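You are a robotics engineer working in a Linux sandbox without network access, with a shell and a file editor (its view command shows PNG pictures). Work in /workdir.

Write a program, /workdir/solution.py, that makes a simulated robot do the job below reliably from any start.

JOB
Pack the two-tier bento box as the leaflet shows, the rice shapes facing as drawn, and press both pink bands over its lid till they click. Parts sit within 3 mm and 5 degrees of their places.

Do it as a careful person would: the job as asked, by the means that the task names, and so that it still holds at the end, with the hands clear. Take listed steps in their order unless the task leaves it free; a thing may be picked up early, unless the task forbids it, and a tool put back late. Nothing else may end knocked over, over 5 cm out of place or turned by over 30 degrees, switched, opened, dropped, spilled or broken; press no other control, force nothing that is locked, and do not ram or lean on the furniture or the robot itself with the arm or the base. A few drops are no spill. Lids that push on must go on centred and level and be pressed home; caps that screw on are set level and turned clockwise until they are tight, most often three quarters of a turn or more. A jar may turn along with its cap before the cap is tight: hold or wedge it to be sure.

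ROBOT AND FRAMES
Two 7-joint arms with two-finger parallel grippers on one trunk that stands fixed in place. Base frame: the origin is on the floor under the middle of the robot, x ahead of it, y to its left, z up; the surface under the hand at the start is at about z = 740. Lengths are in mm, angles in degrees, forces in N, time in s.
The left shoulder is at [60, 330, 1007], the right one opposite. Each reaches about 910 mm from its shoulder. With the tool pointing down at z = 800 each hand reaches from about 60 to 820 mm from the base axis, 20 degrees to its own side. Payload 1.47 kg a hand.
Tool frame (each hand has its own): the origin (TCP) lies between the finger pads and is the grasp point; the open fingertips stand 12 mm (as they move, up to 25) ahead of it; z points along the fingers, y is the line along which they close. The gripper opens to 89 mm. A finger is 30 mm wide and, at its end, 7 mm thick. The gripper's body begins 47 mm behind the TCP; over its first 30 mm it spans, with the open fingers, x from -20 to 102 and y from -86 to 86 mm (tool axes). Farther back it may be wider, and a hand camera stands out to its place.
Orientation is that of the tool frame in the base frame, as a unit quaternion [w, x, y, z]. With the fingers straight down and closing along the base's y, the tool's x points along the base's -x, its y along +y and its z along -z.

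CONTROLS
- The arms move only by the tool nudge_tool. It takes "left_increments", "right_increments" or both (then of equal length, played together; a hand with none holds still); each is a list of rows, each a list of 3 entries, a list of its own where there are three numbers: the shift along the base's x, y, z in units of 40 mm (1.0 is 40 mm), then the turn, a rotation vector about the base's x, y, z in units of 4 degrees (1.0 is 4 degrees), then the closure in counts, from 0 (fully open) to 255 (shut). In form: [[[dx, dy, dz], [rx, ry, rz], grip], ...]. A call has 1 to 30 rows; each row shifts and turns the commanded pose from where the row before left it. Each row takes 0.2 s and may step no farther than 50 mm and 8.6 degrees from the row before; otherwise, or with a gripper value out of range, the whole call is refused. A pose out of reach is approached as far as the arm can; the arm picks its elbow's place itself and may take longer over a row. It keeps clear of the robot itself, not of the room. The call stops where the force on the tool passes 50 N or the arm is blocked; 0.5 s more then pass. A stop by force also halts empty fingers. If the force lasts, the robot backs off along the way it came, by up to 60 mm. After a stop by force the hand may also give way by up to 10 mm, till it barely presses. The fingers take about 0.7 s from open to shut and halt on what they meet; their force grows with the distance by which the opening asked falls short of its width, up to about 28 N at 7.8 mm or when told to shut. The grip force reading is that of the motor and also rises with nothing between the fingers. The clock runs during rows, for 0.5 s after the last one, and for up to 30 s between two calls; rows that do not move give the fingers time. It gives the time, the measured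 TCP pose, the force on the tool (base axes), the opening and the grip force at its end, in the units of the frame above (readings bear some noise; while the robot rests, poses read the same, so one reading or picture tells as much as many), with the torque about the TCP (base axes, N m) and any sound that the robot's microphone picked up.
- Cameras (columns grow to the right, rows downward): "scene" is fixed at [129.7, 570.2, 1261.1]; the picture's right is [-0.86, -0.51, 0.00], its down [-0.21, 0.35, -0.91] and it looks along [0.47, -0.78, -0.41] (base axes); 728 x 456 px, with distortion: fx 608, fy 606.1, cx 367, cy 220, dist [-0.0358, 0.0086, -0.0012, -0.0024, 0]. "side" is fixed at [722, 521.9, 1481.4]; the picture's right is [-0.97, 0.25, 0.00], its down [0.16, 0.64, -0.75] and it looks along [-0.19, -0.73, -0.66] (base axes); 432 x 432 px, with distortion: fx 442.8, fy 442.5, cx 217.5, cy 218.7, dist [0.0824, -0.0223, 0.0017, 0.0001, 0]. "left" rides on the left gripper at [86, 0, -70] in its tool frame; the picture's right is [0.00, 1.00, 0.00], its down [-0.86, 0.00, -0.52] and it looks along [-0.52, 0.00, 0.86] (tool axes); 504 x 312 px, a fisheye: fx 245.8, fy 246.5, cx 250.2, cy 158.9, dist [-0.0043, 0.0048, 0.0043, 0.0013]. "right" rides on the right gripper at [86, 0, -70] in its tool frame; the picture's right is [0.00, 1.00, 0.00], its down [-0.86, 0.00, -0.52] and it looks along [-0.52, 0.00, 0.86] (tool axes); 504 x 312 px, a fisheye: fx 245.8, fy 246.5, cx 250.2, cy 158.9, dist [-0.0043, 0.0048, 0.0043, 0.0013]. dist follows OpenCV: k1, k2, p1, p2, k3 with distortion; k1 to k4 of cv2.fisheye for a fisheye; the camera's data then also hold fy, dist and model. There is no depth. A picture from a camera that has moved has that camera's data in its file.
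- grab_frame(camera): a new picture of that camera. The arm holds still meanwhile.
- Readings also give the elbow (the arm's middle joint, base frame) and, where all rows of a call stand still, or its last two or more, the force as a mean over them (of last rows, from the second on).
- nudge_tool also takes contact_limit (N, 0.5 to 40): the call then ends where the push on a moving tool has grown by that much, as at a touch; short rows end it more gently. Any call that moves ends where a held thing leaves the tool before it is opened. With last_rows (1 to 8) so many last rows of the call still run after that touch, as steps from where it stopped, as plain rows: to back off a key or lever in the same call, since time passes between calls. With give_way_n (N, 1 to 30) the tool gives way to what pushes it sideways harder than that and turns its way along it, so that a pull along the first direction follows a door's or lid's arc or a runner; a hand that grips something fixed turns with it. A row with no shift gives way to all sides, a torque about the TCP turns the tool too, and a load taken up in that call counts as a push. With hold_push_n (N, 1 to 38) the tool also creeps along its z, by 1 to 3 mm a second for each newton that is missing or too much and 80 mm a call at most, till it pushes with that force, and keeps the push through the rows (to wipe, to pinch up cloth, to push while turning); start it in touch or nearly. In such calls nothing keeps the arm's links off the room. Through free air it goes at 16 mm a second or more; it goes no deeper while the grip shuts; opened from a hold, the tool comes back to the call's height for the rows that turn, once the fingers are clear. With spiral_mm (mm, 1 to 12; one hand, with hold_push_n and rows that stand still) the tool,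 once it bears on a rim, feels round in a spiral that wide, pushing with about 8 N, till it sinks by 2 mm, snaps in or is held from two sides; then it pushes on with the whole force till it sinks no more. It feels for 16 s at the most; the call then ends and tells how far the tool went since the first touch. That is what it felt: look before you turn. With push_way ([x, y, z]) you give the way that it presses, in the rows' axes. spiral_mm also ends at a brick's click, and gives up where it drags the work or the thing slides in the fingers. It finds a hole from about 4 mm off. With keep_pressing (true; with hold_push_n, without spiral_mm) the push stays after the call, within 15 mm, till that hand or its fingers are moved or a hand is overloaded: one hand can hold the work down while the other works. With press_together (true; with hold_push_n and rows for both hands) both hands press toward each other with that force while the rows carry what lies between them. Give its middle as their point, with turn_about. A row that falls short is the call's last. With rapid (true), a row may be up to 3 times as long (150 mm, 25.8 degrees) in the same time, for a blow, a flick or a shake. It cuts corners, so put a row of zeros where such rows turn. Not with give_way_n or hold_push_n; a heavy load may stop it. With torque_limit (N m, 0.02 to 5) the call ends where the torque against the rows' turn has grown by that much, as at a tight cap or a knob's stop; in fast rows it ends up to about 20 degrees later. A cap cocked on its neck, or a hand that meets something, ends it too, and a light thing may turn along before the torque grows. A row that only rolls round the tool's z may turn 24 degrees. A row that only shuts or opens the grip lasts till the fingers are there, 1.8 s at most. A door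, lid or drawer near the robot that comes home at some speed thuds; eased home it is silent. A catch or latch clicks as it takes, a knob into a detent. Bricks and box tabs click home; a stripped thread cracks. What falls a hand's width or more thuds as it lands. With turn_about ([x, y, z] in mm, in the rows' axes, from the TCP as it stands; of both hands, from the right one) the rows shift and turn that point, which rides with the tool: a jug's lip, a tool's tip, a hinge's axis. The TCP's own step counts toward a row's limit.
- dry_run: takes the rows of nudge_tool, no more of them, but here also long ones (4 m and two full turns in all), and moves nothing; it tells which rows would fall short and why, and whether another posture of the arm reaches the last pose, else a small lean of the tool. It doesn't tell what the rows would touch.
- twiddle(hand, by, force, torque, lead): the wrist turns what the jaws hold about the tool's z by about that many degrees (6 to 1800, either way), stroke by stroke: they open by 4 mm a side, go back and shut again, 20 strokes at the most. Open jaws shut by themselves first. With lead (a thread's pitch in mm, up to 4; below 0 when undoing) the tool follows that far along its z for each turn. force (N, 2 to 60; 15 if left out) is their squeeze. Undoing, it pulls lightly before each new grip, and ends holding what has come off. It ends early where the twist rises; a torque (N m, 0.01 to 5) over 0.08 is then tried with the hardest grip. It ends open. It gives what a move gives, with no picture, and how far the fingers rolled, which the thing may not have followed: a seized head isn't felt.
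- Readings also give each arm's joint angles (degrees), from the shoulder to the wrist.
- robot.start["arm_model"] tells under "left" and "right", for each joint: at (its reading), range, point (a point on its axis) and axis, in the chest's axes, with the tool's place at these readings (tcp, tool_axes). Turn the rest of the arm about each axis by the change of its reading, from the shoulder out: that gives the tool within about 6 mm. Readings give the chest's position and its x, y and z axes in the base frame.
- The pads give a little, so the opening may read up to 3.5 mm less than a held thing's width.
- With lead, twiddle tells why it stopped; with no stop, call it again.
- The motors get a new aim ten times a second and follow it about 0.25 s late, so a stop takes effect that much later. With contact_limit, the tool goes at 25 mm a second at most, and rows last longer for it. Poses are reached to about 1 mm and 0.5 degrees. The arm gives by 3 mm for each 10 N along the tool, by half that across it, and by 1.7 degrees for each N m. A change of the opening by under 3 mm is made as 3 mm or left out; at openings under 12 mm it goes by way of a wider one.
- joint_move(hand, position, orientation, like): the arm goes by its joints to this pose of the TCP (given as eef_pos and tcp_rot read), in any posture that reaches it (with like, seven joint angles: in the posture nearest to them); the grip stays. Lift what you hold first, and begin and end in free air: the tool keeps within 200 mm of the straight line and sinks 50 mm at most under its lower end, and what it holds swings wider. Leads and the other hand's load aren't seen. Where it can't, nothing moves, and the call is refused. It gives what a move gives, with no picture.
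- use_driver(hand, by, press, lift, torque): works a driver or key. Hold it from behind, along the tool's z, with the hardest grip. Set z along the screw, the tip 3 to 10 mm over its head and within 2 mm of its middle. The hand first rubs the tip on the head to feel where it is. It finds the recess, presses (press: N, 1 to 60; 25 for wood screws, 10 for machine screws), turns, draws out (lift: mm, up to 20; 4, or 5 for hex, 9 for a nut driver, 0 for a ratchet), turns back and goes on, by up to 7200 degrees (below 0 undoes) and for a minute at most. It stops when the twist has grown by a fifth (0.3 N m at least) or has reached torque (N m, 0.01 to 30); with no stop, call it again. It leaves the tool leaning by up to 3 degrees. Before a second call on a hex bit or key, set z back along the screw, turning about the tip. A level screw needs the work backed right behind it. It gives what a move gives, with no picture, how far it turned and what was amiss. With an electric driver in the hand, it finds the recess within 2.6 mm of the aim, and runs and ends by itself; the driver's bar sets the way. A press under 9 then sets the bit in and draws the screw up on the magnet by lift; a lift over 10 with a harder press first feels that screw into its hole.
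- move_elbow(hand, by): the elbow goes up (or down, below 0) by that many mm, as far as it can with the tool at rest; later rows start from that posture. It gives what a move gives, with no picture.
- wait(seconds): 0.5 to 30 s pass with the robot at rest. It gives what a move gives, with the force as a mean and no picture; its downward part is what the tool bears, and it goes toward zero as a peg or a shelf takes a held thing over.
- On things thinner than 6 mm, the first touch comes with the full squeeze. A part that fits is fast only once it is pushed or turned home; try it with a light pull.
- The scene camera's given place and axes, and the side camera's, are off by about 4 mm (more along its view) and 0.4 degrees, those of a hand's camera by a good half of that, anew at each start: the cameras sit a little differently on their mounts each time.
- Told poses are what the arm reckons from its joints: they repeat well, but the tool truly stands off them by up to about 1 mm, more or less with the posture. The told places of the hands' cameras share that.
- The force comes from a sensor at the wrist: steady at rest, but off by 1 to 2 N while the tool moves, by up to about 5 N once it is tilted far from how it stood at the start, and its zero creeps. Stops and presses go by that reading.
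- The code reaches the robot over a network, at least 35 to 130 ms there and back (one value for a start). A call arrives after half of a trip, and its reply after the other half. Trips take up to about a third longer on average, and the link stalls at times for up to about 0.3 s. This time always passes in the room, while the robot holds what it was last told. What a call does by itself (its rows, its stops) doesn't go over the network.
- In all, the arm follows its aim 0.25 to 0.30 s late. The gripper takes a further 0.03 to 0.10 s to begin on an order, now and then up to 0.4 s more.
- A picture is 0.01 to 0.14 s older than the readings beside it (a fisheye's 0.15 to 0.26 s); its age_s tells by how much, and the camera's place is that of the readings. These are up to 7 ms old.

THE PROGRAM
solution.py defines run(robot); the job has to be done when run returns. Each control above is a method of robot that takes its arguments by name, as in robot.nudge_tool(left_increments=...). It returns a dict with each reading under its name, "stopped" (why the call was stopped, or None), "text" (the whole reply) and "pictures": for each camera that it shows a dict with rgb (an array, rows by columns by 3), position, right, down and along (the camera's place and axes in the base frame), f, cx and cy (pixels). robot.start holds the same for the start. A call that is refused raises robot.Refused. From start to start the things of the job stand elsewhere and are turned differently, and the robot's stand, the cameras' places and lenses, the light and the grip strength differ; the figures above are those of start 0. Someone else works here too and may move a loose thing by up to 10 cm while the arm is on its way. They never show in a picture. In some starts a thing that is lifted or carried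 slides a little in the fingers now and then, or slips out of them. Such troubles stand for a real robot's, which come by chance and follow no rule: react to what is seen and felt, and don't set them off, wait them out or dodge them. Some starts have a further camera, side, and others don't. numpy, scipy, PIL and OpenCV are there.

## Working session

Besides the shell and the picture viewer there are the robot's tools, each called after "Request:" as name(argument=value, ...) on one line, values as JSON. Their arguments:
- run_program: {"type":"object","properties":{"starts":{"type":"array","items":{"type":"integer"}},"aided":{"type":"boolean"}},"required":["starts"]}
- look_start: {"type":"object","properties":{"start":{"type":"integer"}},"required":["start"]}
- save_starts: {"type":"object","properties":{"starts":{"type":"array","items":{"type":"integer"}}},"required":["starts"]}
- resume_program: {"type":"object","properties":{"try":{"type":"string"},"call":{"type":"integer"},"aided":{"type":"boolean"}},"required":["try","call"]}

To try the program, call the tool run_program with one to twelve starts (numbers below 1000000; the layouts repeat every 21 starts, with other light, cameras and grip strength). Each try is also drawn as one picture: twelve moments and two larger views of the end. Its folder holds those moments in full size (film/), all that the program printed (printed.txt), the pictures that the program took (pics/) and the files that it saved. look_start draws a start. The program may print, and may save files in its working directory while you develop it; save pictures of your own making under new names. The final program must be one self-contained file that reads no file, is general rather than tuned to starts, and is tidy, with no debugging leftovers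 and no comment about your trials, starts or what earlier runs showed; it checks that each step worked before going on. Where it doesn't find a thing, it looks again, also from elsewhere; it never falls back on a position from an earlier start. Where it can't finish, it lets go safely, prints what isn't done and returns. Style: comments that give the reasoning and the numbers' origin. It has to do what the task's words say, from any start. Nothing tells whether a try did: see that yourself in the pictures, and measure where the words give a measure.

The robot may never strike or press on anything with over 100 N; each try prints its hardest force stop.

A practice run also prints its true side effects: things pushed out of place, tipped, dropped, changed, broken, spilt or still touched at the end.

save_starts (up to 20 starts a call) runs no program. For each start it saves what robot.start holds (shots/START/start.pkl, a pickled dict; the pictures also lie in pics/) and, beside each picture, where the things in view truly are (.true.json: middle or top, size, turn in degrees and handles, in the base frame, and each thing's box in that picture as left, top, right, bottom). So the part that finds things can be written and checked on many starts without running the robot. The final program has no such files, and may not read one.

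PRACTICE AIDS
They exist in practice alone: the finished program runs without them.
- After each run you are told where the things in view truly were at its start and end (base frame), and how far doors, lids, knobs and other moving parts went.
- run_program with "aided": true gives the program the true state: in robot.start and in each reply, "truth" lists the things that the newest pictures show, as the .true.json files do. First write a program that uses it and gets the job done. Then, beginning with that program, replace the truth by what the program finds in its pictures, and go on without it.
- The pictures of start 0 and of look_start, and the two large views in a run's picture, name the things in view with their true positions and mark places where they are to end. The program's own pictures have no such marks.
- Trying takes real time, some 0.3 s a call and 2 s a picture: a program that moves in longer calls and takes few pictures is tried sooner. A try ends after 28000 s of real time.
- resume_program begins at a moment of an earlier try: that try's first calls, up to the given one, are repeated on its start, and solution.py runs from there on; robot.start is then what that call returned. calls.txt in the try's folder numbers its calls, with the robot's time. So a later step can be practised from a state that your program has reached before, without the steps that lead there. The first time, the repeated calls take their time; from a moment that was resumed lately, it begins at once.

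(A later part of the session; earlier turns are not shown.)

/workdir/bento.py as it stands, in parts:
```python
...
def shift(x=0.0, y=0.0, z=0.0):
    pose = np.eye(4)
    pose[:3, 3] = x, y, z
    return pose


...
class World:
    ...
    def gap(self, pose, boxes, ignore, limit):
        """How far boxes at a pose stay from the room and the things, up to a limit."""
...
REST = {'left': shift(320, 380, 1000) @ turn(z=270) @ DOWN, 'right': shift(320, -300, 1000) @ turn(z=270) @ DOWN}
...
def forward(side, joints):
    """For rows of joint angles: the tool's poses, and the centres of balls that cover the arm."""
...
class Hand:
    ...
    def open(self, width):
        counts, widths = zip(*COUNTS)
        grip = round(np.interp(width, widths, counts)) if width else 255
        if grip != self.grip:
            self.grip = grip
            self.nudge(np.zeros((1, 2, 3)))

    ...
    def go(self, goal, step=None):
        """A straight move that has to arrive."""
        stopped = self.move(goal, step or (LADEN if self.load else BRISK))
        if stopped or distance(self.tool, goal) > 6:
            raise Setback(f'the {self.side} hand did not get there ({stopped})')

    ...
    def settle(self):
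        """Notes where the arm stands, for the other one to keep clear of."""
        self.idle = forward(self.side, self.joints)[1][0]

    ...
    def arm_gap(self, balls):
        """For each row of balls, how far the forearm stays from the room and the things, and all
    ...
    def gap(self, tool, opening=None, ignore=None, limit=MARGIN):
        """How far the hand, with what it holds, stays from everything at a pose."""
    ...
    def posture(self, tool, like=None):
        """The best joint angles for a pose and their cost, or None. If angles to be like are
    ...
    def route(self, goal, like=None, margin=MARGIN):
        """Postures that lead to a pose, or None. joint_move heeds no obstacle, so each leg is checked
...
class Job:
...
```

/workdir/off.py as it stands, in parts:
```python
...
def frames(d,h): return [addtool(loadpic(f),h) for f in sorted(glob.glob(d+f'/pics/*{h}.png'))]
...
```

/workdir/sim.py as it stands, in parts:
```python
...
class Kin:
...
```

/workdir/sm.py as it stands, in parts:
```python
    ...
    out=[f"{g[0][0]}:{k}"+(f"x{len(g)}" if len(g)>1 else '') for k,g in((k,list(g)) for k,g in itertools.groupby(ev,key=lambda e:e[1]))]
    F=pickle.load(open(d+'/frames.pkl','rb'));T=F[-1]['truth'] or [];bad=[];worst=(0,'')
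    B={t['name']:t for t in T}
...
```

```bash
cd /workdir && cat > t49.py <<'E'
from sim import *
def trial(st,verbose=False):
    R=Kin(st);j=Job(R);L,H=j.hands
    print(st,'elbows',R.start['left_elbow'],R.start['right_elbow'],'gap',H.arm_gap(forward('right',H.joints)[1]),H.gap(H.tool))
    H.go(shift(y=max(-300 - H.tool[1, 3], 0)) @ H.aim);H.settle()
    print(' after',H.joints,R.notes,H.arm_gap(forward('right',H.joints)[1]),'rest',H.posture(REST['right']))
    print(' route R',H.route(REST['right']),' route L',L.route(REST['left']))
for st in map(int,sys.argv[1:]): trial(st)
E
OMP_NUM_THREADS=1 python t49.py 123 37 5 36 0
```

```text
123 elbows [169.9, 281.2, 1279.0] [104.9, -70.1, 1144.0] gap [-84.] -10.0
 after [-67. -55.  49. 132.  38.  91. 147.] [] [113.] rest (array([ -7., -45.,  11., 148.,   8.,  77., -92.]), np.float64(1.653945364810789))
 route R [array([-67., -55.,  49., 132.,  38.,  91., 147.]), array([ -7., -45.,  11., 148.,   8.,  77., -92.])]  route L [array([  14.,   14.,   24.,   86.,   -6.,   81., -142.]), array([-10., -43.,  -1., 148.,  -0.,  76.,  80.])]
37 elbows [121.1, 291.1, 1296.0] [63.1, -81.9, 1171.1] gap [84.] 2.5298753093477444
 after [-63. -55.  43. 131.  34.  94. 148.] [] [111.] rest (array([ -7., -45.,  11., 148.,   8.,  77., -92.]), np.float64(1.6589453648107888))
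 route R [array([-63., -55.,  43., 131.,  34.,  94., 148.]), array([ -7., -45.,  11., 148.,   8.,  77., -92.])]  route L [array([  24.,    4.,   12.,  108.,   -1.,   68., -144.]), array([-10., -43.,  -1., 148.,  -0.,  76.,  80.])]
5 elbows [113.1, 294.0, 1298.1] [-4.1, -86.0, 1166.0] gap [109.] 14.0
 after [-56. -59.  41. 140.  34.  91. 148.] [] [112.] rest (array([ -7., -45.,  11., 148.,   8.,  77., -92.]), np.float64(1.6589453648107888))
 route R [array([-56., -59.,  41., 140.,  34.,  91., 148.]), array([ -7., -45.,  11., 148.,   8.,  77., -92.])]  route L [array([  29.,    2.,    6.,  109.,   -0.,   69., -145.]), array([-10., -43.,  -1., 148.,  -0.,  76.,  80.])]
36 elbows [120.1, 291.0, 1296.1] [-17.1, -90.9, 1167.1] gap [94.] 6.76222296572837
 after [-52. -60.  39. 144.  33.  89. 150.] [] [110.] rest (array([ -7., -45.,  11., 148.,   8.,  77., -92.]), np.float64(1.663945364810789))
 route R [array([-52., -60.,  39., 144.,  33.,  89., 150.]), array([ -7., -45.,  11., 148.,   8.,  77., -92.])]  route L [array([  24.,    4.,   12.,  106.,   -1.,   70., -143.]), array([-10., -43.,  -1., 148.,  -0.,  76.,  80.])]
0 elbows [143.0, 267.0, 1285.9] [24.0, -196.0, 1270.9] gap [-45.] -98.37589525740611
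 after [-56. -56.  42. 139.  33.  89. 150.] [] [110.] rest (array([ -7., -45.,  11., 148.,   8.,  77., -92.]), np.float64(1.663945364810789))
 route R [array([-56., -56.,  42., 139.,  33.,  89., 150.]), array([ -7., -45.,  11., 148.,   8.,  77., -92.])]  route L [array([  32.,   10.,   10.,   90.,   -2.,   80., -138.]), array([-10., -43.,  -1., 148.,  -0.,  76.,  80.])]
```

```bash
cd /workdir && sed -i "s/T=F\[-1\]\['truth'\] or \[\]/T=(F[-1]['truth'] if F else []) or []/" sm.py && OMP_NUM_THREADS=1 python sm.py 063 900; cat f.sh
```

```text
## 121 1456s worst 1.4 lid BAD [] own: fish0.7 pot1. band0.1 band1.2
   954:jaws missed tomato
## 122 1490s worst 1.5 roll BAD [] own: fish1.4 pot0.6 band1.3 band0.7
   239:FEEL divider True
## 123 62s worst 0  BAD [] own:
   1:right arm has no free wayx28
## 124 1851s worst 2.2 onigiri BAD [] own: fish1.7 pot0.7 band0.1 band1.3
   515:FEEL divider True; 730:meatball has slipped out; 1161:DRAG pot; 1231:meatball has slipped outx2; 1302:DRAG cup; 1528:meatball has moved
## 125 1532s worst 2.8 meatball BAD ['meatball 2.8 y0 t0'] own: fish0.9 band0.1 band3.
   141:box has slipped out
## 126 1535s worst 1.6 tomato BAD [] own: fish0.7 pot0.5 band0.2 band1.2
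   1079:pot has slipped out
## 127 1434s worst 1.7 cup BAD [] own: fish1.2 pot1.2 band0.8 band0.5
   
## 129 1471s worst 1.9 meatball BAD [] own: fish1.2 pot0.7 band0.2 band1.3
   552:divider does not go inx2
## 130 1633s worst 1.5 meatball BAD [] own: fish0.6 pot0.6 band0.3 band0.9
   778:meatball has slipped out; 1243:DRAG pot; 1451:band has slipped out; 1470:band is not in its place
## 132 1919s worst 2.2 onigiri BAD [] own: fish0.6 pot1.3 band0.1 band1.2
   427:heart has slipped out; 465:REVERSED heart True []; 598:REVERSED heart True [0.47600001096725464, 0.48500001430511475, 0.48899999260902405, 0.8289999961853027, 0.9850000143051147, 1.2400000095367432]; 694:REVERSED heart True []; 814:REVERSED heart False [1.187999963760376, 1.6050000190734863, 1.2799999713897705, 0.8450000286102295, 0.9580000042915344, 1.3020000457763672]; 1056:FEEL divider True
## 133 1372s worst 1.7 meatball BAD [] own: fish1.4 pot0.5 band0.2 band1.3
   
## 134 1458s worst 1.6 onigiri BAD [] own: fish1.2 pot0.6 band0.1 band1.
   
f () 
{ 
    awk -v a=$2 -v b=$3 '{t=$1+0} t>=a&&t<=b' runs/${RUN}_start$1/log.txt | grep -E "$4" | sed -E 's/ c[0-9]+//; s/\.0([], ])/\1/g; s/ +/ /g; s/ m[0-9.]+ e[0-9.]+ w[0-9.]+//; s/ err.*//' | cut -c1-${5:-120}
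}
```

View /workdir/runs/063_start124/film.png

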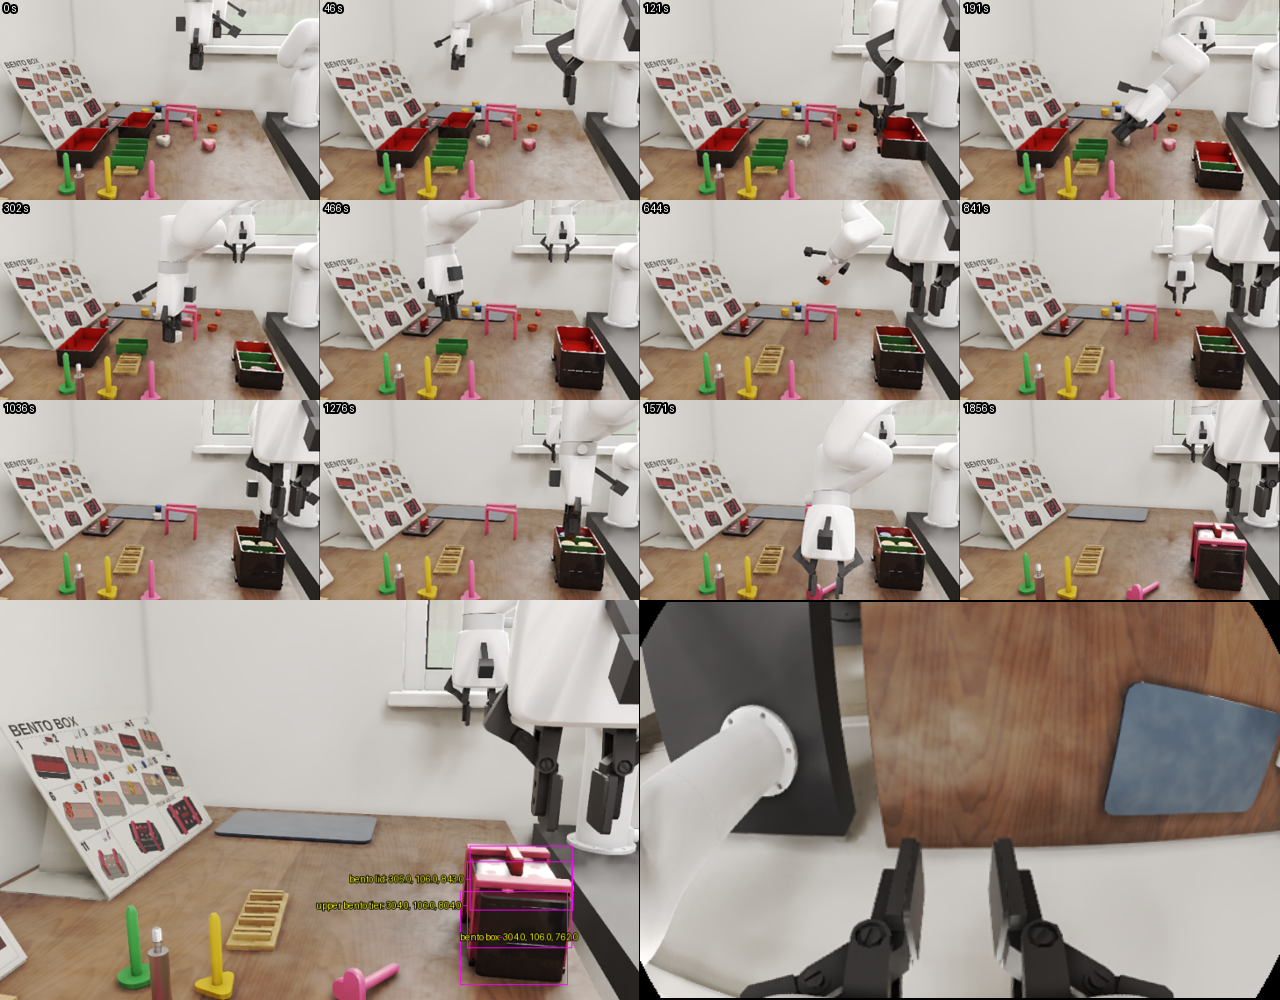

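```bash
cd /workdir && RUN=063; . ./f.sh; f 124 700 860 "." 150; echo ......; f 124 1180 1620 "." 150
```

```text
708s p73 hover 857.2,-426.1,739.7 y-0 t0 | true [857, -427, 752] y-50 t0
710s p73 grip 25.6 4.1 [0.1 0.1 0.8]
713s p73 load 25.6 4.1 
727s p73 .. nudge_tool stopped in row 10 (right hand): the held thing left the tool; the commanded pose is now the measured one [([554.5, -4.8, 827.8]
727s p73 SETBACK the right arm stopped on its way (stopped in row 10 (right h
730s p73 SETBACK the meatball has slipped out
732s p73 == meatball (-56.7, 21.5, 14)
732s p73 == cup (-57, 21.5, 10)
736s p74 stack 301.9,100.9,779 y-89.7 t0 | true [303, 100, 804] y90 t0
736s p74 RESULT cup [0.3 0. ] -0.3,0.1,0 y-0 t0 true [-0.9 -0.2] y-113 t0 z789.0
763s p81 locate band 514.8,-91.4,740 y75 t0 m0.56 
763s p81 locate meatball 571.7,21.9,740 y-0 t0 m0.56 | true [572, 22, 753] y-129 t73
763s p81 take right 571.7,21.9,781.5 y150 t0 [38. 24.4 21.6 24.8]
770s p82 hover 572.3,21.2,739.5 y-0 t0 | true [572, 22, 753] y-129 t73
776s p82 grip 22.7 1.8 [ 0.1 -0.2 1. ]
778s p82 load 22.7 2.3 | true [572, 22, 753] y-129 t73
789s p83 stack 303.3,100.4,779 y-89.6 t0 | true [303, 100, 804] y90 t0
789s p83 load 22.7 2.3 | true [322, 158, 861] y-99 t76
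794s p83 release 324.7,158.2,793.7 y30.3 t0.2 [ 0.1 -0.4 0.9] 1.7
796s p83 weak 24.8 25.3 0.0
807s p84 stack 302.6,102,779 y-89.6 t0 | true [302, 101, 804] y90 t0
816s p85 stack 302.2,101.8,779 y-89.9 t0 | true [302, 101, 804] y90 t0
820s p86 stack 302.1,101.2,779 y-89.7 t0 | true [302, 101, 804] y90 t0
820s p86 RESULT meatball [2.3 0. ] 1.7,1.5,0 y-0 t0 mo0.26 true [0.8 0.7] y-190 t76 z784.0
820s p86 stack 302.6,102,779 y-89.6 t0 | true [302, 101, 804] y90 t0
820s p86 RESULT cup [0.5 0. ] -0,0.5,0 y-0 t0 true [-0.9 0.9] y-113 t0 z789.0
820s p86 == tomato (-56.7, -21.5, 14)
820s p86 == cup (-57, -21.5, 10)
824s p87 stack 302.2,101.5,779 y-89.8 t0 | true [302, 101, 804] y90 t0
824s p87 RESULT cup [0.5 0. ] 0.1,-0.5,0 y-0 t0 true [-0.1 0.7] y-159 t0 z789.0
842s p89 locate tomato 382.4,-364.6,740 y-0 t0 m0.66 | true [383, -364, 752] y52 t0
842s p89 take right 382.4,-364.6,781.5 y-120 t0 [38. 23.8 21. 24.2]
852s p90 hover 382.5,-363.6,739.9 y0 t0 | true [383, -364, 752] y52 t0
855s p90 grip 22.1 1.6 [0. 0. 1.]
857s p90 load 22.1 1.3 | true [383, -364, 752] y52 t0
......
1180s p121 stack 301.8,103.4,779 y-89.9 t0 | true [302, 103, 804] y90 t0
1180s p121 RESULT tier [0. 0.] 0,0,0 y-0 t0 true [-1. 0.] y180 t0 z779.0
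1184s p121 point tier right 0 255.7,175.3,854.3 y-89.9 t0.0
1188s p121 .. nudge_tool stopped in row 15 (right hand): touch [([256, 174.9, 853.6], [-0.4, -0.2, 1.4])]
1192s p121 point tier right 0 348,31.5,854.3 y-89.9 t0.0
1196s p121 .. nudge_tool stopped in row 15 (right hand): touch [([347.5, 32.7, 853.7], [-0.5, -0.4, 1.6])]
1198s p121 FEEL tier True | true [302, 103, 804] y90 t0
1200s p122 stack 302.3,104.3,779 y-89.7 t0 | true [302, 103, 804] y90 t0
1205s p123 stack 301.6,103.4,779 y-89.9 t0 | true [302, 103, 804] y90 t0
1213s p124 stack 302.4,104,779 y-90 t0 | true [302, 103, 804] y90 t0
1213s p124 RESULT meatball [4.4 0. ] 2.4,3.7,0 y-0 t0 mo0.29 true [1.7 3.5] y-194 t76 z784.0
1213s p124 stack 302.3,104.3,779 y-89.7 t0 | true [302, 103, 804] y90 t0
1213s p124 stack 301.6,103.4,779 y-89.9 t0 | true [302, 103, 804] y90 t0
1213s p124 stack 302.4,104,779 y-90 t0 | true [302, 103, 804] y90 t0
1213s p124 RESULT cup [2.3 0. ] 1.4,1.8,0 y-0 t0 true [1. 1.5] y-113 t0 z789.0
1213s p124 LIFT meatball False
1216s p124 point meatball right 20.8 327.6,160.7,834.5 y-180 t0.0
1217s p125 stack 302.5,103.7,779 y-89.8 t0 | true [302, 103, 804] y90 t0
1222s p125 weak 25 24.8 0.0
1223s p125 hover 327.6,158.1,793 y-89.8 t0 | true [327, 158, 806] y-104 t76
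1226s p125 grip 23.2 2.8 [-0.3 0. 1. ]
1227s p125 .. nudge_tool stopped in row 3 (right hand): the held thing left the tool; the commanded pose is now the measured one [([327.5, 160.7, 846.
1227s p125 SETBACK the right hand did not get there (stopped in row 3 (right ha
1230s p125 load 22.1 0 
1231s p125 SETBACK the meatball has slipped out
1233s p125 == meatball (-56.7, 21.5, 14)
1242s p126 stack 302.5,104.4,779 y-89.7 t0 | true [302, 104, 804] y90 t0
1251s p127 stack 302.3,104.3,779 y-89.9 t0 | true [302, 104, 804] y90 t0
1255s p128 stack 302.3,104,779 y-89.7 t0 | true [302, 104, 804] y90 t0
1255s p128 RESULT meatball [5.1 0. ] 1.8,4.8,0 y-0 t0 mo0.28 true [1.8 4.8] y-190 t76 z784.0
1255s p128 stack 302.5,104.4,779 y-89.7 t0 | true [302, 104, 804] y90 t0
1255s p128 stack 302.3,104.3,779 y-89.9 t0 | true [302, 104, 804] y90 t0
1255s p128 stack 302.3,104,779 y-89.7 t0 | true [302, 104, 804] y90 t0
1255s p128 RESULT cup [3.5 0. ] 0.6,3.5,0 y-0 t0 true [0.1 3.8] y-114 t0 z789.0
1255s p128 LIFT meatball False
1259s p128 point meatball left 20.8 328.3,160.9,834.5 y0.3 t0.0
1260s p129 stack 302.3,104.3,779 y-89.9 t0 | true [302, 104, 804] y90 t0
1265s p129 weak 25 24.8 0.1
1266s p129 hover 328.5,159.3,793 y-89.9 t0 | true [328, 159, 806] y-100 t76
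1269s p129 weak 21.6 22.4 0.9
1273s p129 grip 22.1 1.6 [ 0.6 -0.7 2. ]
1283s p129 .. nudge_tool stopped in row 13 (left hand): the held thing left the tool; the commanded pose is now the measured one thud [([426.7, 50.7, 
1283s p129 SETBACK the left arm stopped on its way (stopped in row 13 (left han
1284s p129 load 20.8 0 
1286s p129 SETBACK the meatball has slipped out
1288s p129 == meatball (-56.7, 21.5, 14)
1288s p129 == cup (-57, 21.5, 10)
1290s p130 stack 302.2,104.4,779 y-89.7 t0 | true [303, 105, 804] y90 t0
1298s p131 stack 302.4,104.9,779 y-89.8 t0 | true [303, 105, 804] y90 t0
1302s p132 stack 302.6,104,779 y-89.6 t0 | true [303, 105, 804] y90 t0
1302s p132 RESULT cup [3.5 0. ] -0.4,3.5,0 y-0 t0 true [0.2 2.9] y-111 t0 z789.0
1302s p132 DRAG cup
1306s p132 point cup left 0 327.1,161.6,828.8 y-89.6 t0.0
1317s p133 stack 302.3,104.7,779 y-89.9 t0 | true [303, 105, 804] y90 t0
1317s p133 RESULT cup [0.6 0. ] 0.6,-0,0 y-0 t0 true [ 1. -0.4] y-114 t0 z789.0
1473s p166 locate meatball 497.6,284.8,739.7 y0 t2.2 m0.49 | true [498, 283, 752] y-15 t104
1473s p166 take left 497.7,283.3,781.1 y90 t2.2 [38. 24.4 21.6 24.8]
1484s p167 SETBACK the left hand did not get there (None)
1485s p167 == meatball (-56.7, 21.5, 14)
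1485s p167 == cup (-57, 21.5, 10)
1489s p168 stack 302.6,104.6,779 y-89.7 t0 | true [303, 105, 804] y90 t0
1489s p168 RESULT cup [0.9 0. ] 0.8,0.3,0 y-0 t0 true [ 1.1 -0.2] y-114 t0 z789.0
1520s p175 locate meatball 497.2,284.3,739.6 y0.1 t2.2 m0.00 | true [462, 297, 752] y168 t67
1520s p175 take left 498.4,283.3,781 y90.1 t2.2 [38. 24.4 21.6 24.8]
1528s p176 SETBACK the meatball has moved
1530s p176 == meatball (-56.7, 21.5, 14)
1530s p176 == cup (-57, 21.5, 10)
1534s p177 stack 302.3,104.5,779 y-89.7 t0 | true [303, 105, 804] y90 t0
1534s p177 RESULT cup [0.8 0. ] 0.7,0.3,0 y-0 t0 true [ 1.1 -0.2] y-114 t0 z789.0
1565s p184 locate meatball 461.4,297.2,740 y0 t0 m0.58 | true [462, 297, 752] y168 t67
1565s p184 ASIDE meatball
1565s p184 take left 461.4,292.6,775.2 y-90 t24 [38. 26.4 23.9 34. ]
1573s p185 hover 461.5,297.3,739.9 y0 t0 | true [462, 297, 752] y168 t67
1575s p185 grip 25.9 4.2 [ 1. 0.5 -0.7]
1578s p185 load 25.9 3.8 
1590s p185 release 360.2,-97.3,739.9 y-90 t0.2 [-0.2 -0.3 -1.2] 4.6
1593s p185 weak 34 33.6 0.0
1603s p187 locate meatball 361,-96.5,740 y-90 t0 m0.53 | true [361, -96, 752] y78 t67
1603s p187 take left 361,-96.5,781.5 y135 t0 [38. 24.4 21.6 24.8]
1609s p188 hover 361,-96.6,739.8 y-90 t0 | true [361, -96, 752] y78 t67
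1611s p188 grip 23.2 3.8 [ 0.5 0. -0.3]
1614s p188 load 23.2 3.9 | true [361, -96, 752] y78 t67
```

```bash
cd /workdir && OMP_NUM_THREADS=1 python rv.py 063_124 1 3 163 164 165 166 167 174 && python - <<'E'
import pickle,numpy as np
F=pickle.load(open('runs/063_start124/frames.pkl','rb'))
l=None
for f in F:
    if f['left']!=l: l=f['left'];print(f['n'],l)
print([(t['name'],t['centre']) for t in F[165]['truth']])
E
cat src/c_camera.py
```

```text
1 -inf
13 243.91317953047704
167 309.50229653669203
185 322.3721935993257
[('bento box', [302.0, 104.0, 762.0]), ('upper bento tier', [303.0, 105.0, 804.0]), ('bento lid', [800.0, -125.0, 760.0]), ('green divider', [302.0, 132.0, 760.0]), ('green divider', [302.0, 76.0, 760.0]), ('green divider', [302.0, 134.0, 806.0]), ('green divider', [303.0, 76.0, 805.0]), ('heart onigiri', [301.0, 160.0, 757.0]), ('heart onigiri', [302.0, 47.0, 757.0]), ('triangle onigiri', [300.0, 100.0, 757.0]), ('orange food cup', [324.0, 161.0, 799.0]), ('omelette roll', [323.0, 105.0, 802.0]), ('orange food cup', [281.0, 162.0, 799.0]), ('omelette roll', [281.0, 105.0, 802.0]), ('cherry tomato', [281.0, 163.0, 805.0]), ('meatball', [498.0, 283.0, 752.0])]

# ------------------------------------------------------------------------------------- pictures

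# Colours after white balance, as angle and length of (log R/G, log B/G) and as brightness:
# (hue, its spread, least and most length, least and most brightness), read off the parts.
COLOURS = {
    'red': (-3, 11, .40, 9, 20, 999),
    'tomato': (-8, 9, .60, 9, 50, 999),
    'orange': (-27, 14, .58, 9, 30, 999),
    'brown': (-25, 19, -1, .85, -99, 999),
    'yellow': (-78, 18, .55, 9, 40, 999),
    'green': (-128, 32, .25, 9, 15, 999),
    'blue': (122, 30, .50, 9, 30, 999),
    'slate': (130, 40, .08, .50, 25, 200),
    'pink': (19, 15, .17, 9, 50, 999),
    'rose': (12, 13, .17, .9, 40, 999),
    'white': (0, 999, -1, .24, 80, 999),
    'rim': (-29, 14, .30, 9, 70, 999),
    # Glare may turn a divider's top white.
    'light': (0, 999, -1, 9, 80, 999),
    # The black lid mirrors the lamps, so it may be of any brightness.
    'lacquer': (0, 999, -1, .11, -99, 999),
    'sauce': (-20, 60, -1, 9, -99, 999),
}
# The camera's nominal place on the gripper; the columns are the picture's right, down and along.
MOUNT = shift(86, 0, -70) @ turn(y=-31.16) @ turn(z=90)
# Edges of one open finger that show against anything (tool frame), and how many points on each.
FINGER_EDGES = [((-10.99, 44.83, 11.74), (9.01, 44.74, 11.63), 20),
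                ((-13.92, 44.43, 7.01), (-13.43, 44.20, -17.97), 24),
                ((16.35, 51.18, 9.12), (16.87, 50.85, 1.16), 10),
                ((10.75, 56.38, -7.17), (11.45, 55.89, -19.17), 14),
                ((15.08, 50.00, 11.35), (15.04, 47.80, 11.36), 5)]


def fisheye(lens, points):
    """Pixels of points in the camera's own frame."""
    across = np.maximum(np.hypot(points[..., 0], points[..., 1]), 1e-9)
    angle = np.arctan2(across, points[..., 2])
    square, k = angle * angle, lens['dist']
    scale = angle * (1 + square * (k[0] + square * (k[1] + square * (k[2] + square * k[3])))) / across
    return np.stack([lens['f'] * scale * points[..., 0] + lens['cx'],
                     lens['fy'] * scale * points[..., 1] + lens['cy']], -1)


def sample(image, pixels):
    pixels = pixels.astype(np.float32)
    return cv2.remap(image, pixels[..., 0], pixels[..., 1], cv2.INTER_LINEAR)


def surroundings(image):
    """The median of the 100 px round each pixel, for values up to 255."""
    return cv2.resize(cv2.medianBlur(np.minimum(image[::4, ::4], 255).astype(np.uint8), 25), image.shape[::-1])


def peak(rows, index):
    """Where the parabola through each row's entry and its two neighbours peaks."""
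    index = np.clip(index, 1, rows.shape[1] - 2)
    a, b, c = (rows[np.arange(len(rows)), index + i] for i in (-1, 0, 1))
    return index + np.clip((a - c) / (2 * np.minimum(a - 2 * b + c, -1e-6)), -1, 1)


def find_mount(frames):
    """The camera's true place on the gripper, from where the open fingers show. In the mean of
    many frames the room blurs away and the dark fingers stay sharp."""
    grey = np.mean([frame['rgb'].mean(2) for frame in frames], 0)
    edges = [(np.linspace(a, b, n) * (1, s, 1), s) for s in (-1, 1) for a, b, n in FINGER_EDGES]
    points = np.vstack([p for p, _ in edges])
    along = np.vstack([np.gradient(p, axis=0) for p, _ in edges])
    middles = np.vstack([np.tile((5, 47 * s, -5), (len(p), 1)) for p, s in edges])

    def mount(error):
        return MOUNT @ shift(*error[:3]) @ turn(*-error[3:])

    def pixels(error, which=points):
        return fisheye(frames[0], carry(inverse(mount(error)), which))

    error = np.zeros(6)
    for reach in (14, 6, 3, 2):
        at = pixels(error)
        normal = unit(pixels(error, points + along) - at)[:, ::-1] * (-1, 1)
        normal *= np.sign(((at - pixels(error, middles)) * normal).sum(1))[:, None]
        steps = np.arange(-reach - 1, reach + 1.1, .25)
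        line = at[:, None] + normal[:, None] * steps[:, None]
        profile = ndimage.map_coordinates(grey, [line[..., 1], line[..., 0]])
        rise = profile[:, 6:] - profile[:, :-6]
        seen = at + normal * (steps[3] + .25 * peak(rise, rise.argmax(1)))[:, None]
        # Mounts are off by about 2.5 mm and 0.25 degrees; edges are good to 0.6 px.
        error = least_squares(lambda e: np.r_[((pixels(e) - seen) * normal).sum(1),
                                              .6 * e[:3] / 2.5, .6 * e[3:] / .25],
                              error, loss='soft_l1', f_scale=.5).x
    return mount(error)


def find_white(frames):
    """Gains that make paper and plaster neutral. They are the pale things that stand behind the
    parts; glare on the wood would mislead."""
    behind = np.mgrid[900:1400:15, -700:600:15, TABLE:TABLE + 1].reshape(3, -1).T
    pale = []
    for frame in frames:
        pixels = fisheye(frame, carry(inverse(frame['tool'] @ MOUNT), behind))
        inside = (np.abs(pixels - (250, 100)) < (215, 92)).all(1)
        pale.append(frame['rgb'][tuple(pixels[inside, ::-1].astype(int).T)] + 1.0)
    pale = np.vstack(pale)
    pale = pale[(pale.min(1) > .7 * pale.max(1)) & (pale.max(1) < 250) & (pale.min(1) > 100)]
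    return np.median(pale.mean(1, keepdims=True) / pale, 0) if len(pale) > 30 else np.ones(3)


class View:
    """What a hand's camera has before it, with the tool at a pose and the jaws at an opening."""

    def __init__(self, lens, tool, opening, mount):
        self.lens, self.tool = lens, tool
        self.eye, self.to_camera = (tool @ mount)[:3, 3], inverse(tool @ mount)
        # The lens lights a circle of 265 px; the fingers and the gripper's body hide the rest.
        self.clear = np.zeros(lens['rgb'].shape[:2], np.uint8)
        cv2.circle(self.clear, (round(lens['cx']), round(lens['cy'])), 255, 1, -1)
        self.clear[:2] = self.clear[292:] = self.clear[:, :3] = self.clear[:, -3:] = 0
        for box in box_corners(hand_boxes(round(opening))[:8]):
            self.paint(self.clear, carry(tool, box), 0, 2)

    def pixels(self, points):
        return fisheye(self.lens, carry(self.to_camera, points))

    def outline(self, corners, step):
        """Points a step apart on a convex piece's outline, with their outward normals."""
        rays = corners - self.eye
        ahead = unit(unit(rays).mean(0))
        right = unit(np.cross(ahead, (.31, .89, .33)))
        flat = rays @ np.array([right, np.cross(ahead, right)]).T / np.maximum(rays @ ahead, 1)[:, None]
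        loop = corners[cv2.convexHull(flat.astype(np.float32), returnPoints=False)[:, 0]]
        sides = np.roll(loop, -1, 0) - loop
        # Lengths as they show: a side that runs along the ray gets no points.
        lengths = np.linalg.norm(np.cross(sides, unit(loop - self.eye)), axis=1) + 1e-9
        ends = np.cumsum(lengths)
        at = np.arange(min(step, ends[-1]) / 2, ends[-1], step)
        side = np.searchsorted(ends, at)
        points = loop[side] + sides[side] * (1 - (ends[side] - at) / lengths[side])[:, None]
        return points, unit(np.cross(sides[side], points - self.eye))

    def paint(self, mask, corners, value, grow):
        points, _ = self.outline(corners, 3)
        if carry(self.to_camera, points)[:, 2].max() > 0:
            polygon = [np.round(self.pixels(points)).astype(np.int32)]
            cv2.fillPoly(mask, polygon, value)
            cv2.polylines(mask, polygon, True, value, 2 * grow)

    def shows(self, points):
        pixels = np.round(self.pixels(points)).astype(int)
        rows, columns = self.clear.shape
        return self.clear[np.clip(pixels[..., 1], 0, rows - 1), np.clip(pixels[..., 0], 0, columns - 1)] > 0


class Picture(View):
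    """A hand camera's frame, to which the tool's pose and opening of that moment were added."""

    def __init__(self, frame, mount, white):
        super().__init__(frame, frame['tool'], frame['opening'], mount)
        self.rgb = (frame['rgb'] * white).astype(np.float32)
        smooth = cv2.GaussianBlur(self.rgb, (0, 0), .7)
        logs = np.log(smooth + 8)
        a, b = logs[..., 0] - logs[..., 1], logs[..., 2] - logs[..., 1]
        self.hue, self.vivid, self.bright = np.degrees(np.arctan2(b, a)), np.hypot(a, b), smooth.max(2)
        self.shares = {}

    def unlike_wood(self, brown):
        """The meatball has the wood's hue, but it is speckled, and by 0.1 to 0.3 more vivid than
        the wood round it, which stays under 0.4."""
        vivid = np.where(brown, np.minimum(self.vivid, .4), 0)
        around = np.maximum(surroundings(255 * vivid) / 255, np.median(vivid[brown]) if brown.any() else 0)
        grey = np.log(self.rgb.sum(2) + 24)
        speckle = np.abs(cv2.GaussianBlur(grey, (0, 0), 1) - cv2.GaussianBlur(grey, (0, 0), 2.5))
        speckle = cv2.GaussianBlur(np.minimum(speckle, .08), (0, 0), 1.5)
        return np.sqrt(ramp(cv2.GaussianBlur(self.vivid, (0, 0), 1) - around, 0, .15) * ramp(speckle, .005, .04))

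    def share(self, colour):
        """How much each pixel is of that colour, 0 to 1."""
        if colour not in self.shares:
            hue, spread, dull, vivid, dark, bright = COLOURS[colour]
            if colour in ('tomato', 'orange'):
                # Where they are brightly lit, these turn toward yellow.
                glow = 10 * ramp(self.bright, 140, 200)
                hue, spread = hue - glow, spread + glow
            share = ramp(np.abs(wrap(self.hue - hue)), 1.3 * spread, .7 * spread)
            share *= ramp(self.vivid, dull - .05, dull + .05) * ramp(self.vivid, vivid + .05, vivid - .05)
            share *= ramp(self.bright, dark - 12, dark + 12) * ramp(self.bright, bright + 12, bright - 12)
            if colour == 'brown':
                share *= self.unlike_wood(share > .5)
            if colour == 'sauce':
                # It shows at most 0.7 of the brightness of what it stands on.
                share *= ramp(self.bright / (surroundings(self.bright) + 1.0), .92, .72)
            if colour == 'white':
                # Glare makes the wood and the tray pale too, but seldom quite as pale.
                share *= ramp(self.vivid, .35, .07) * (1 - self.share('slate') * ramp(self.bright, 175, 145))
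            self.shares[colour] = share.astype(np.float32)
        return self.shares[colour]


def hidden(points, eye, things, grow=.5):
    """Which points have one of the things between them and the eye."""
    result = np.zeros(len(points), bool)
    for thing in things:
        to_thing = inverse(thing.pose)
        start = carry(to_thing, points)[:, None]
        way = carry(to_thing, eye) - start
        way = np.where(np.abs(way) < 1e-6, 1e-6, way)
        low = (thing.shape.bounds[:, 0] - grow - start) / way
        high = (thing.shape.bounds[:, 1] + grow - start) / way
        enter, leave = np.minimum(low, high).max(2), np.maximum(low, high).min(2)
        result |= ((np.maximum(enter, .01) < leave) & (enter < 1)).any(1)
    return result


# ------------------------------------------------------------------------------------- fitting

# How far a fit may stray from its start: x, y, z, then the turns about them.
STANDING = np.array([30, 30, .02, .02, .02, 60])
ROUGH = np.array([30, 30, 2, .02, .02, 60])
FREE = np.array([30, 30, 10, 25, 25, 60])
NEARLY_STANDING = np.array([30, 30, .7, .02, .02, 60])
# How far edges are looked for in each round of a fit, in px.
NARROW, WIDE = (6, 4, 2.5, 2, 2), (8, 5, 3, 2, 2)
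# Brightness counts half as much as colour, since shadows and glare make edges too.
EDGE_WEIGHTS = (np.eye(3) - .5 / 3).astype(np.float32)
# Where a stronger edge lies close by (a highlight on the box's black rim, the other side of a
# cup's rim or of a divider's top), only this change of red, green and blue counts.
EDGE_CHANGES = {'red': (-1, .5, .5), 'rim': (-.5, -1, 0), 'light': (.5, -1.2, 0)}


def visible_outline(thing, pose, picture, others):
    """For each colour the points of a thing's outline that a picture shows, with normals."""
    # Dividers have no play in their slots, and so help to measure their holder.
    for slot in (step.place for step in thing.contents if step.kind == 'divider'):
        yield from visible_outline(Thing('divider top', None), pose @ shift(*slot), picture, others)
    others = [other for other in others if other is not thing]
    pieces = [(colour, carry(pose, piece)) for colour, piece in thing.shape.looks]
    step = np.clip(thing.shape.radius / 12, 2, 8)
    outlines = [picture.outline(piece, step) for _, piece in pieces]
    depths = [np.linalg.norm(piece.mean(0) - picture.eye) for _, piece in pieces]
    for i, ((colour, _), (points, normals)) in enumerate(zip(pieces, outlines)):
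        keep = picture.shows(points + 2 * normals) & picture.shows(points)
        if not keep.any():
            continue
        keep &= ~hidden(points, picture.eye, others)
        probes = picture.pixels(points + normals)
        for j, (loop, _) in enumerate(outlines):
            # A piece in front of another colour keeps its outline there.
            if j != i and (pieces[j][0] == colour or depths[j] < depths[i]):
                polygon = picture.pixels(loop).astype(np.float32)
                keep &= [cv2.pointPolygonTest(polygon, tuple(p), False) < 0 for p in probes.tolist()]
        if keep.any():
            yield colour, points[keep], normals[keep]


def find_edges(picture, colour, points, normals, reach):
    """Looks across an outline, up to reach px, for the step from a colour to anything else.
    Returns the offsets in px, px per mm, and from 0 to 1: how sharp each step is, how well its
    colours fit, and the colour's step at the outline itself."""
    at = picture.pixels(points)
    across = picture.pixels(points + normals) - at
    scale = np.linalg.norm(across, axis=1)
    steps = np.arange(-reach - 6, reach + 6.1, .5)
    line = at[:, None] + unit(across)[:, None] * steps[:, None]
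    rise = ndimage.gaussian_filter1d(sample(picture.rgb, line), 1.4, axis=1, order=1)
    if colour in EDGE_CHANGES:
        rise = np.maximum(rise @ EDGE_CHANGES[colour], 0)
    else:
        rise = np.linalg.norm(rise @ EDGE_WEIGHTS, axis=2)
    rise, steps = 2 * rise[:, 12:-12], steps[12:-12]
    share = ndimage.uniform_filter1d(sample(picture.share(colour), line), 5, axis=1)
    # Colours are compared 2 px to either side; the meatball's speckle takes 5 px to fade.
    apart = 10 if colour == 'brown' else 4
    inside, outside = (share[:, 12 + way:12 + way + len(steps)] for way in (-4, apart))
    contrast = .15 + .25 * inside + .6 * np.maximum(inside - outside, 0)
    crest = rise >= ndimage.maximum_filter1d(rise, 3, axis=1)
    crest[:, [0, -1]] = False
    merit = crest * np.sqrt(rise) * contrast * np.exp(-.5 * (steps / reach) ** 2)
    best, rows = merit.argmax(1), np.arange(len(at))
    return (steps[0] + .5 * peak(rise, best), scale, crest[rows, best] * ramp(rise[rows, best], 1, 9),
            contrast[rows, best], (inside - outside)[:, len(steps) // 2])


class Fit:
    """edges: the share of the outline that lies on an edge of the thing's colour. weakest: the
    same for the sides that fit worst; a box that was moved lengthwise still has its long sides on
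    edges. contrast: how much more of the colour shows just inside the outline than just outside.
    outlined: the share on any sharp edge, which stays under 0.3 by chance and still tells where
    glare washes the colour out. strain: how far the pictures disagree, in units of their errors.
    count: how many points of the outline were in view."""

    def __init__(self, pose, edges=0.0, weakest=0.0, contrast=0.0, outlined=0.0, strain=0.0, count=0):
        self.pose, self.edges, self.weakest, self.outlined = pose, edges, weakest, outlined
        self.merit = max(contrast * edges ** .5, .6 * (outlined - .28), 0) / (1 + strain ** 2 / 10)
        self.all_round, self.support = weakest > .45 * edges, self.merit * count


def fit(thing, start, pictures, others, freedom, reaches=NARROW, anchor=None):
    """Moves a pose until the thing's outlines lie on edges. The arm's told pose errs by about
    0.5 mm and 0.3 degrees, so the thing may show a little aside in each picture. It may not in
    the anchor picture: the pose then holds for the tool as it stood for that one."""
    # A cup is modelled as solid, but a ball shows in it.
    harmless = ('leaflets', 'tray') + ('cup',) * (thing.kind in BALLS)
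    others = [o for o in others if o.kind not in harmless and distance(o.pose, start) < o.shape.radius + 220]
    slack = [.01 if p is anchor else .5 + .005 * np.linalg.norm(p.eye - start[:3, 3]) for p in pictures]
    prior = np.diag(np.r_[freedom, np.repeat(slack, 3)] ** -2.0)
    pose, moved = start, np.zeros(len(prior))
    for reach in reaches:
        middle, rows = carry(pose, thing.shape.middle), []
        for i, picture in enumerate(pictures):
            aside = slice(6 + 3 * i, 9 + 3 * i)
            for colour, points, normals in visible_outline(thing, shift(*moved[aside]) @ pose, picture, others):
                offset, scale, sharp, apt, contrast = find_edges(picture, colour, points, normals, reach)
                slope = np.zeros((len(points), len(moved)))
                slope[:, :3] = slope[:, aside] = normals
                slope[:, 3:6] = np.radians(np.cross(points - middle, normals))
                rows.append(np.c_[offset, sharp, apt, contrast, scale, slope * scale[:, None]])
        if not rows:
            return Fit(pose)
        rows = np.vstack(rows)
        (offset, sharp, apt, contrast, scale), slope, step = rows.T[:5], rows[:, 5:], np.zeros(len(moved))
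        for spread in np.array([1, .6, .35, .25]) * reach:
            # Neighbouring points share their errors, so each counts as good to 2 px only.
            weight = sharp * apt / (1 + ((offset - slope @ step) / spread) ** 2) / 4
            step = np.linalg.solve(slope.T * weight @ slope + prior, slope.T * weight @ offset - prior @ moved)
        moved += step
        pose = shift(*step[:3]) @ about(middle, turn(*step[3:6])) @ pose
    if not thing.shape.repeat:
        pose = pose @ turn(z=-yaw_of(inverse(start) @ pose))
    on_edge = sharp * np.exp(-.5 * ((offset - slope @ step) / np.maximum(.7, .5 * scale)) ** 2)
    facing = (unit(slope[:, :2]) @ turn(z=yaw_of(pose))[:2, :2]) ** 4
    weakest = (apt * on_edge @ facing / (facing.sum(0) + 1)).min()
    strain = np.linalg.norm(moved[6:] / np.repeat(slack, 3)) / len(pictures) ** .5
    contrast, outlined = np.sum([contrast, on_edge], 1) / (len(rows) + 10)
    return Fit(pose, (apt * on_edge).mean(), weakest, contrast, outlined, strain, len(rows))


def shades(picture, points):
    """Brightness at points, on a log scale. The food's patterns are clearest in green."""
    return np.log(sample(picture.rgb, picture.pixels(points))[..., 1] + 8)


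def mottle(picture, pose, finest, coarsest):
    """How much the brightness varies, over lengths in a range, on a disc of 9 mm round a pose."""
    grid = np.stack(np.mgrid[-9:9.1:.5, -9:9.1:.5, :1], -1)[:, :, 0]
    sharp, blurred = (cv2.GaussianBlur(shades(picture, carry(pose, grid)), (0, 0), 2 * length)
                      for length in (finest, coarsest))
    return (sharp - blurred)[np.linalg.norm(grid, axis=2) < 9].std()


def roughness(picture, pose):
    """Fine mottle against coarse mottle, which does not hang on the light."""
    return mottle(picture, pose, .2, .6) / mottle(picture, pose, 1.2, 3)


def rings(picture, pose):
    """How much more the brightness changes outward from a pose than round it."""
    radii, angles = np.mgrid[3:11:.5, 0:2 * np.pi:.1]
    outward = np.stack([np.cos(angles), np.sin(angles), 0 * angles], -1)
    across, along = (np.subtract(*(shades(picture, carry(pose, radii[..., None] * outward + step * way))
                                   for step in (.6, -.6))).std() for way in (outward, np.cross(UP, outward)))
    return across / along


def ball_in_cup(thing, cup, picture):
    """The pose of a ball in the cup at a pose, seen from above, or None. The cup's floor is 4 mm
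    thick, and the ball has 4 mm of play. The two are of much the same colour, but an empty cup is
    plain (a mottle of up to 0.1, a ball's 0.2 and more), and the ball's edge mirrors the cup's rim as
    a thin bright ring. The meatball is lumpy, so each fifth of that ring may lie up to 0.8 mm
    farther in or out."""
    middle = cup @ shift(z=4 + 13)
    if mottle(picture, middle, .4, 5) < .145:
        return None
    angles, centres = np.radians(np.arange(0, 360, 6)), np.mgrid[-4:4.1:.25, -4:4.1:.25, :1].reshape(3, -1).T
    circle, centres = np.c_[np.cos(angles), np.sin(angles), 0 * angles], centres[np.linalg.norm(centres, axis=1) <= 4]
    circles = np.array([shades(picture, carry(middle, centres[:, None] + radius * circle))
                        for radius in thing.shape.radius + np.linspace(-2, 2, 11)])
    ridge = sum(np.clip(circles[3:-3] - beside, -.3, .3) for beside in (circles[:-6], circles[6:]))
    arcs = ndimage.uniform_filter1d(ridge, len(angles) // 5, mode='wrap')
    return cup @ shift(*centres[arcs.max(0).mean(1).argmax()] + 4 * UP)


def uncertainty(thing, view, others):
    """By how many mm a fit of a standing thing may err in a view. Points are good to 1.5 px each,
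    but the thing's height and all its edges may also be off together, by 0.7 mm."""
    known = np.diag(np.array([4, 4, .7, 4, .7]) ** -2.0)
    for _, points, normals in visible_outline(thing, thing.pose, view, others):
        lever = np.cross(points - thing.middle, normals)[:, 2] / 70
        scale = view.lens['f'] / np.linalg.norm(points - view.eye, axis=1) / 1.5
        rows = np.c_[normals, lever, np.ones(len(points))] * scale[:, None]
        known = known + rows.T @ rows
    return np.sqrt(np.diag(inverse(known))[[0, 1, 3]].sum())
```

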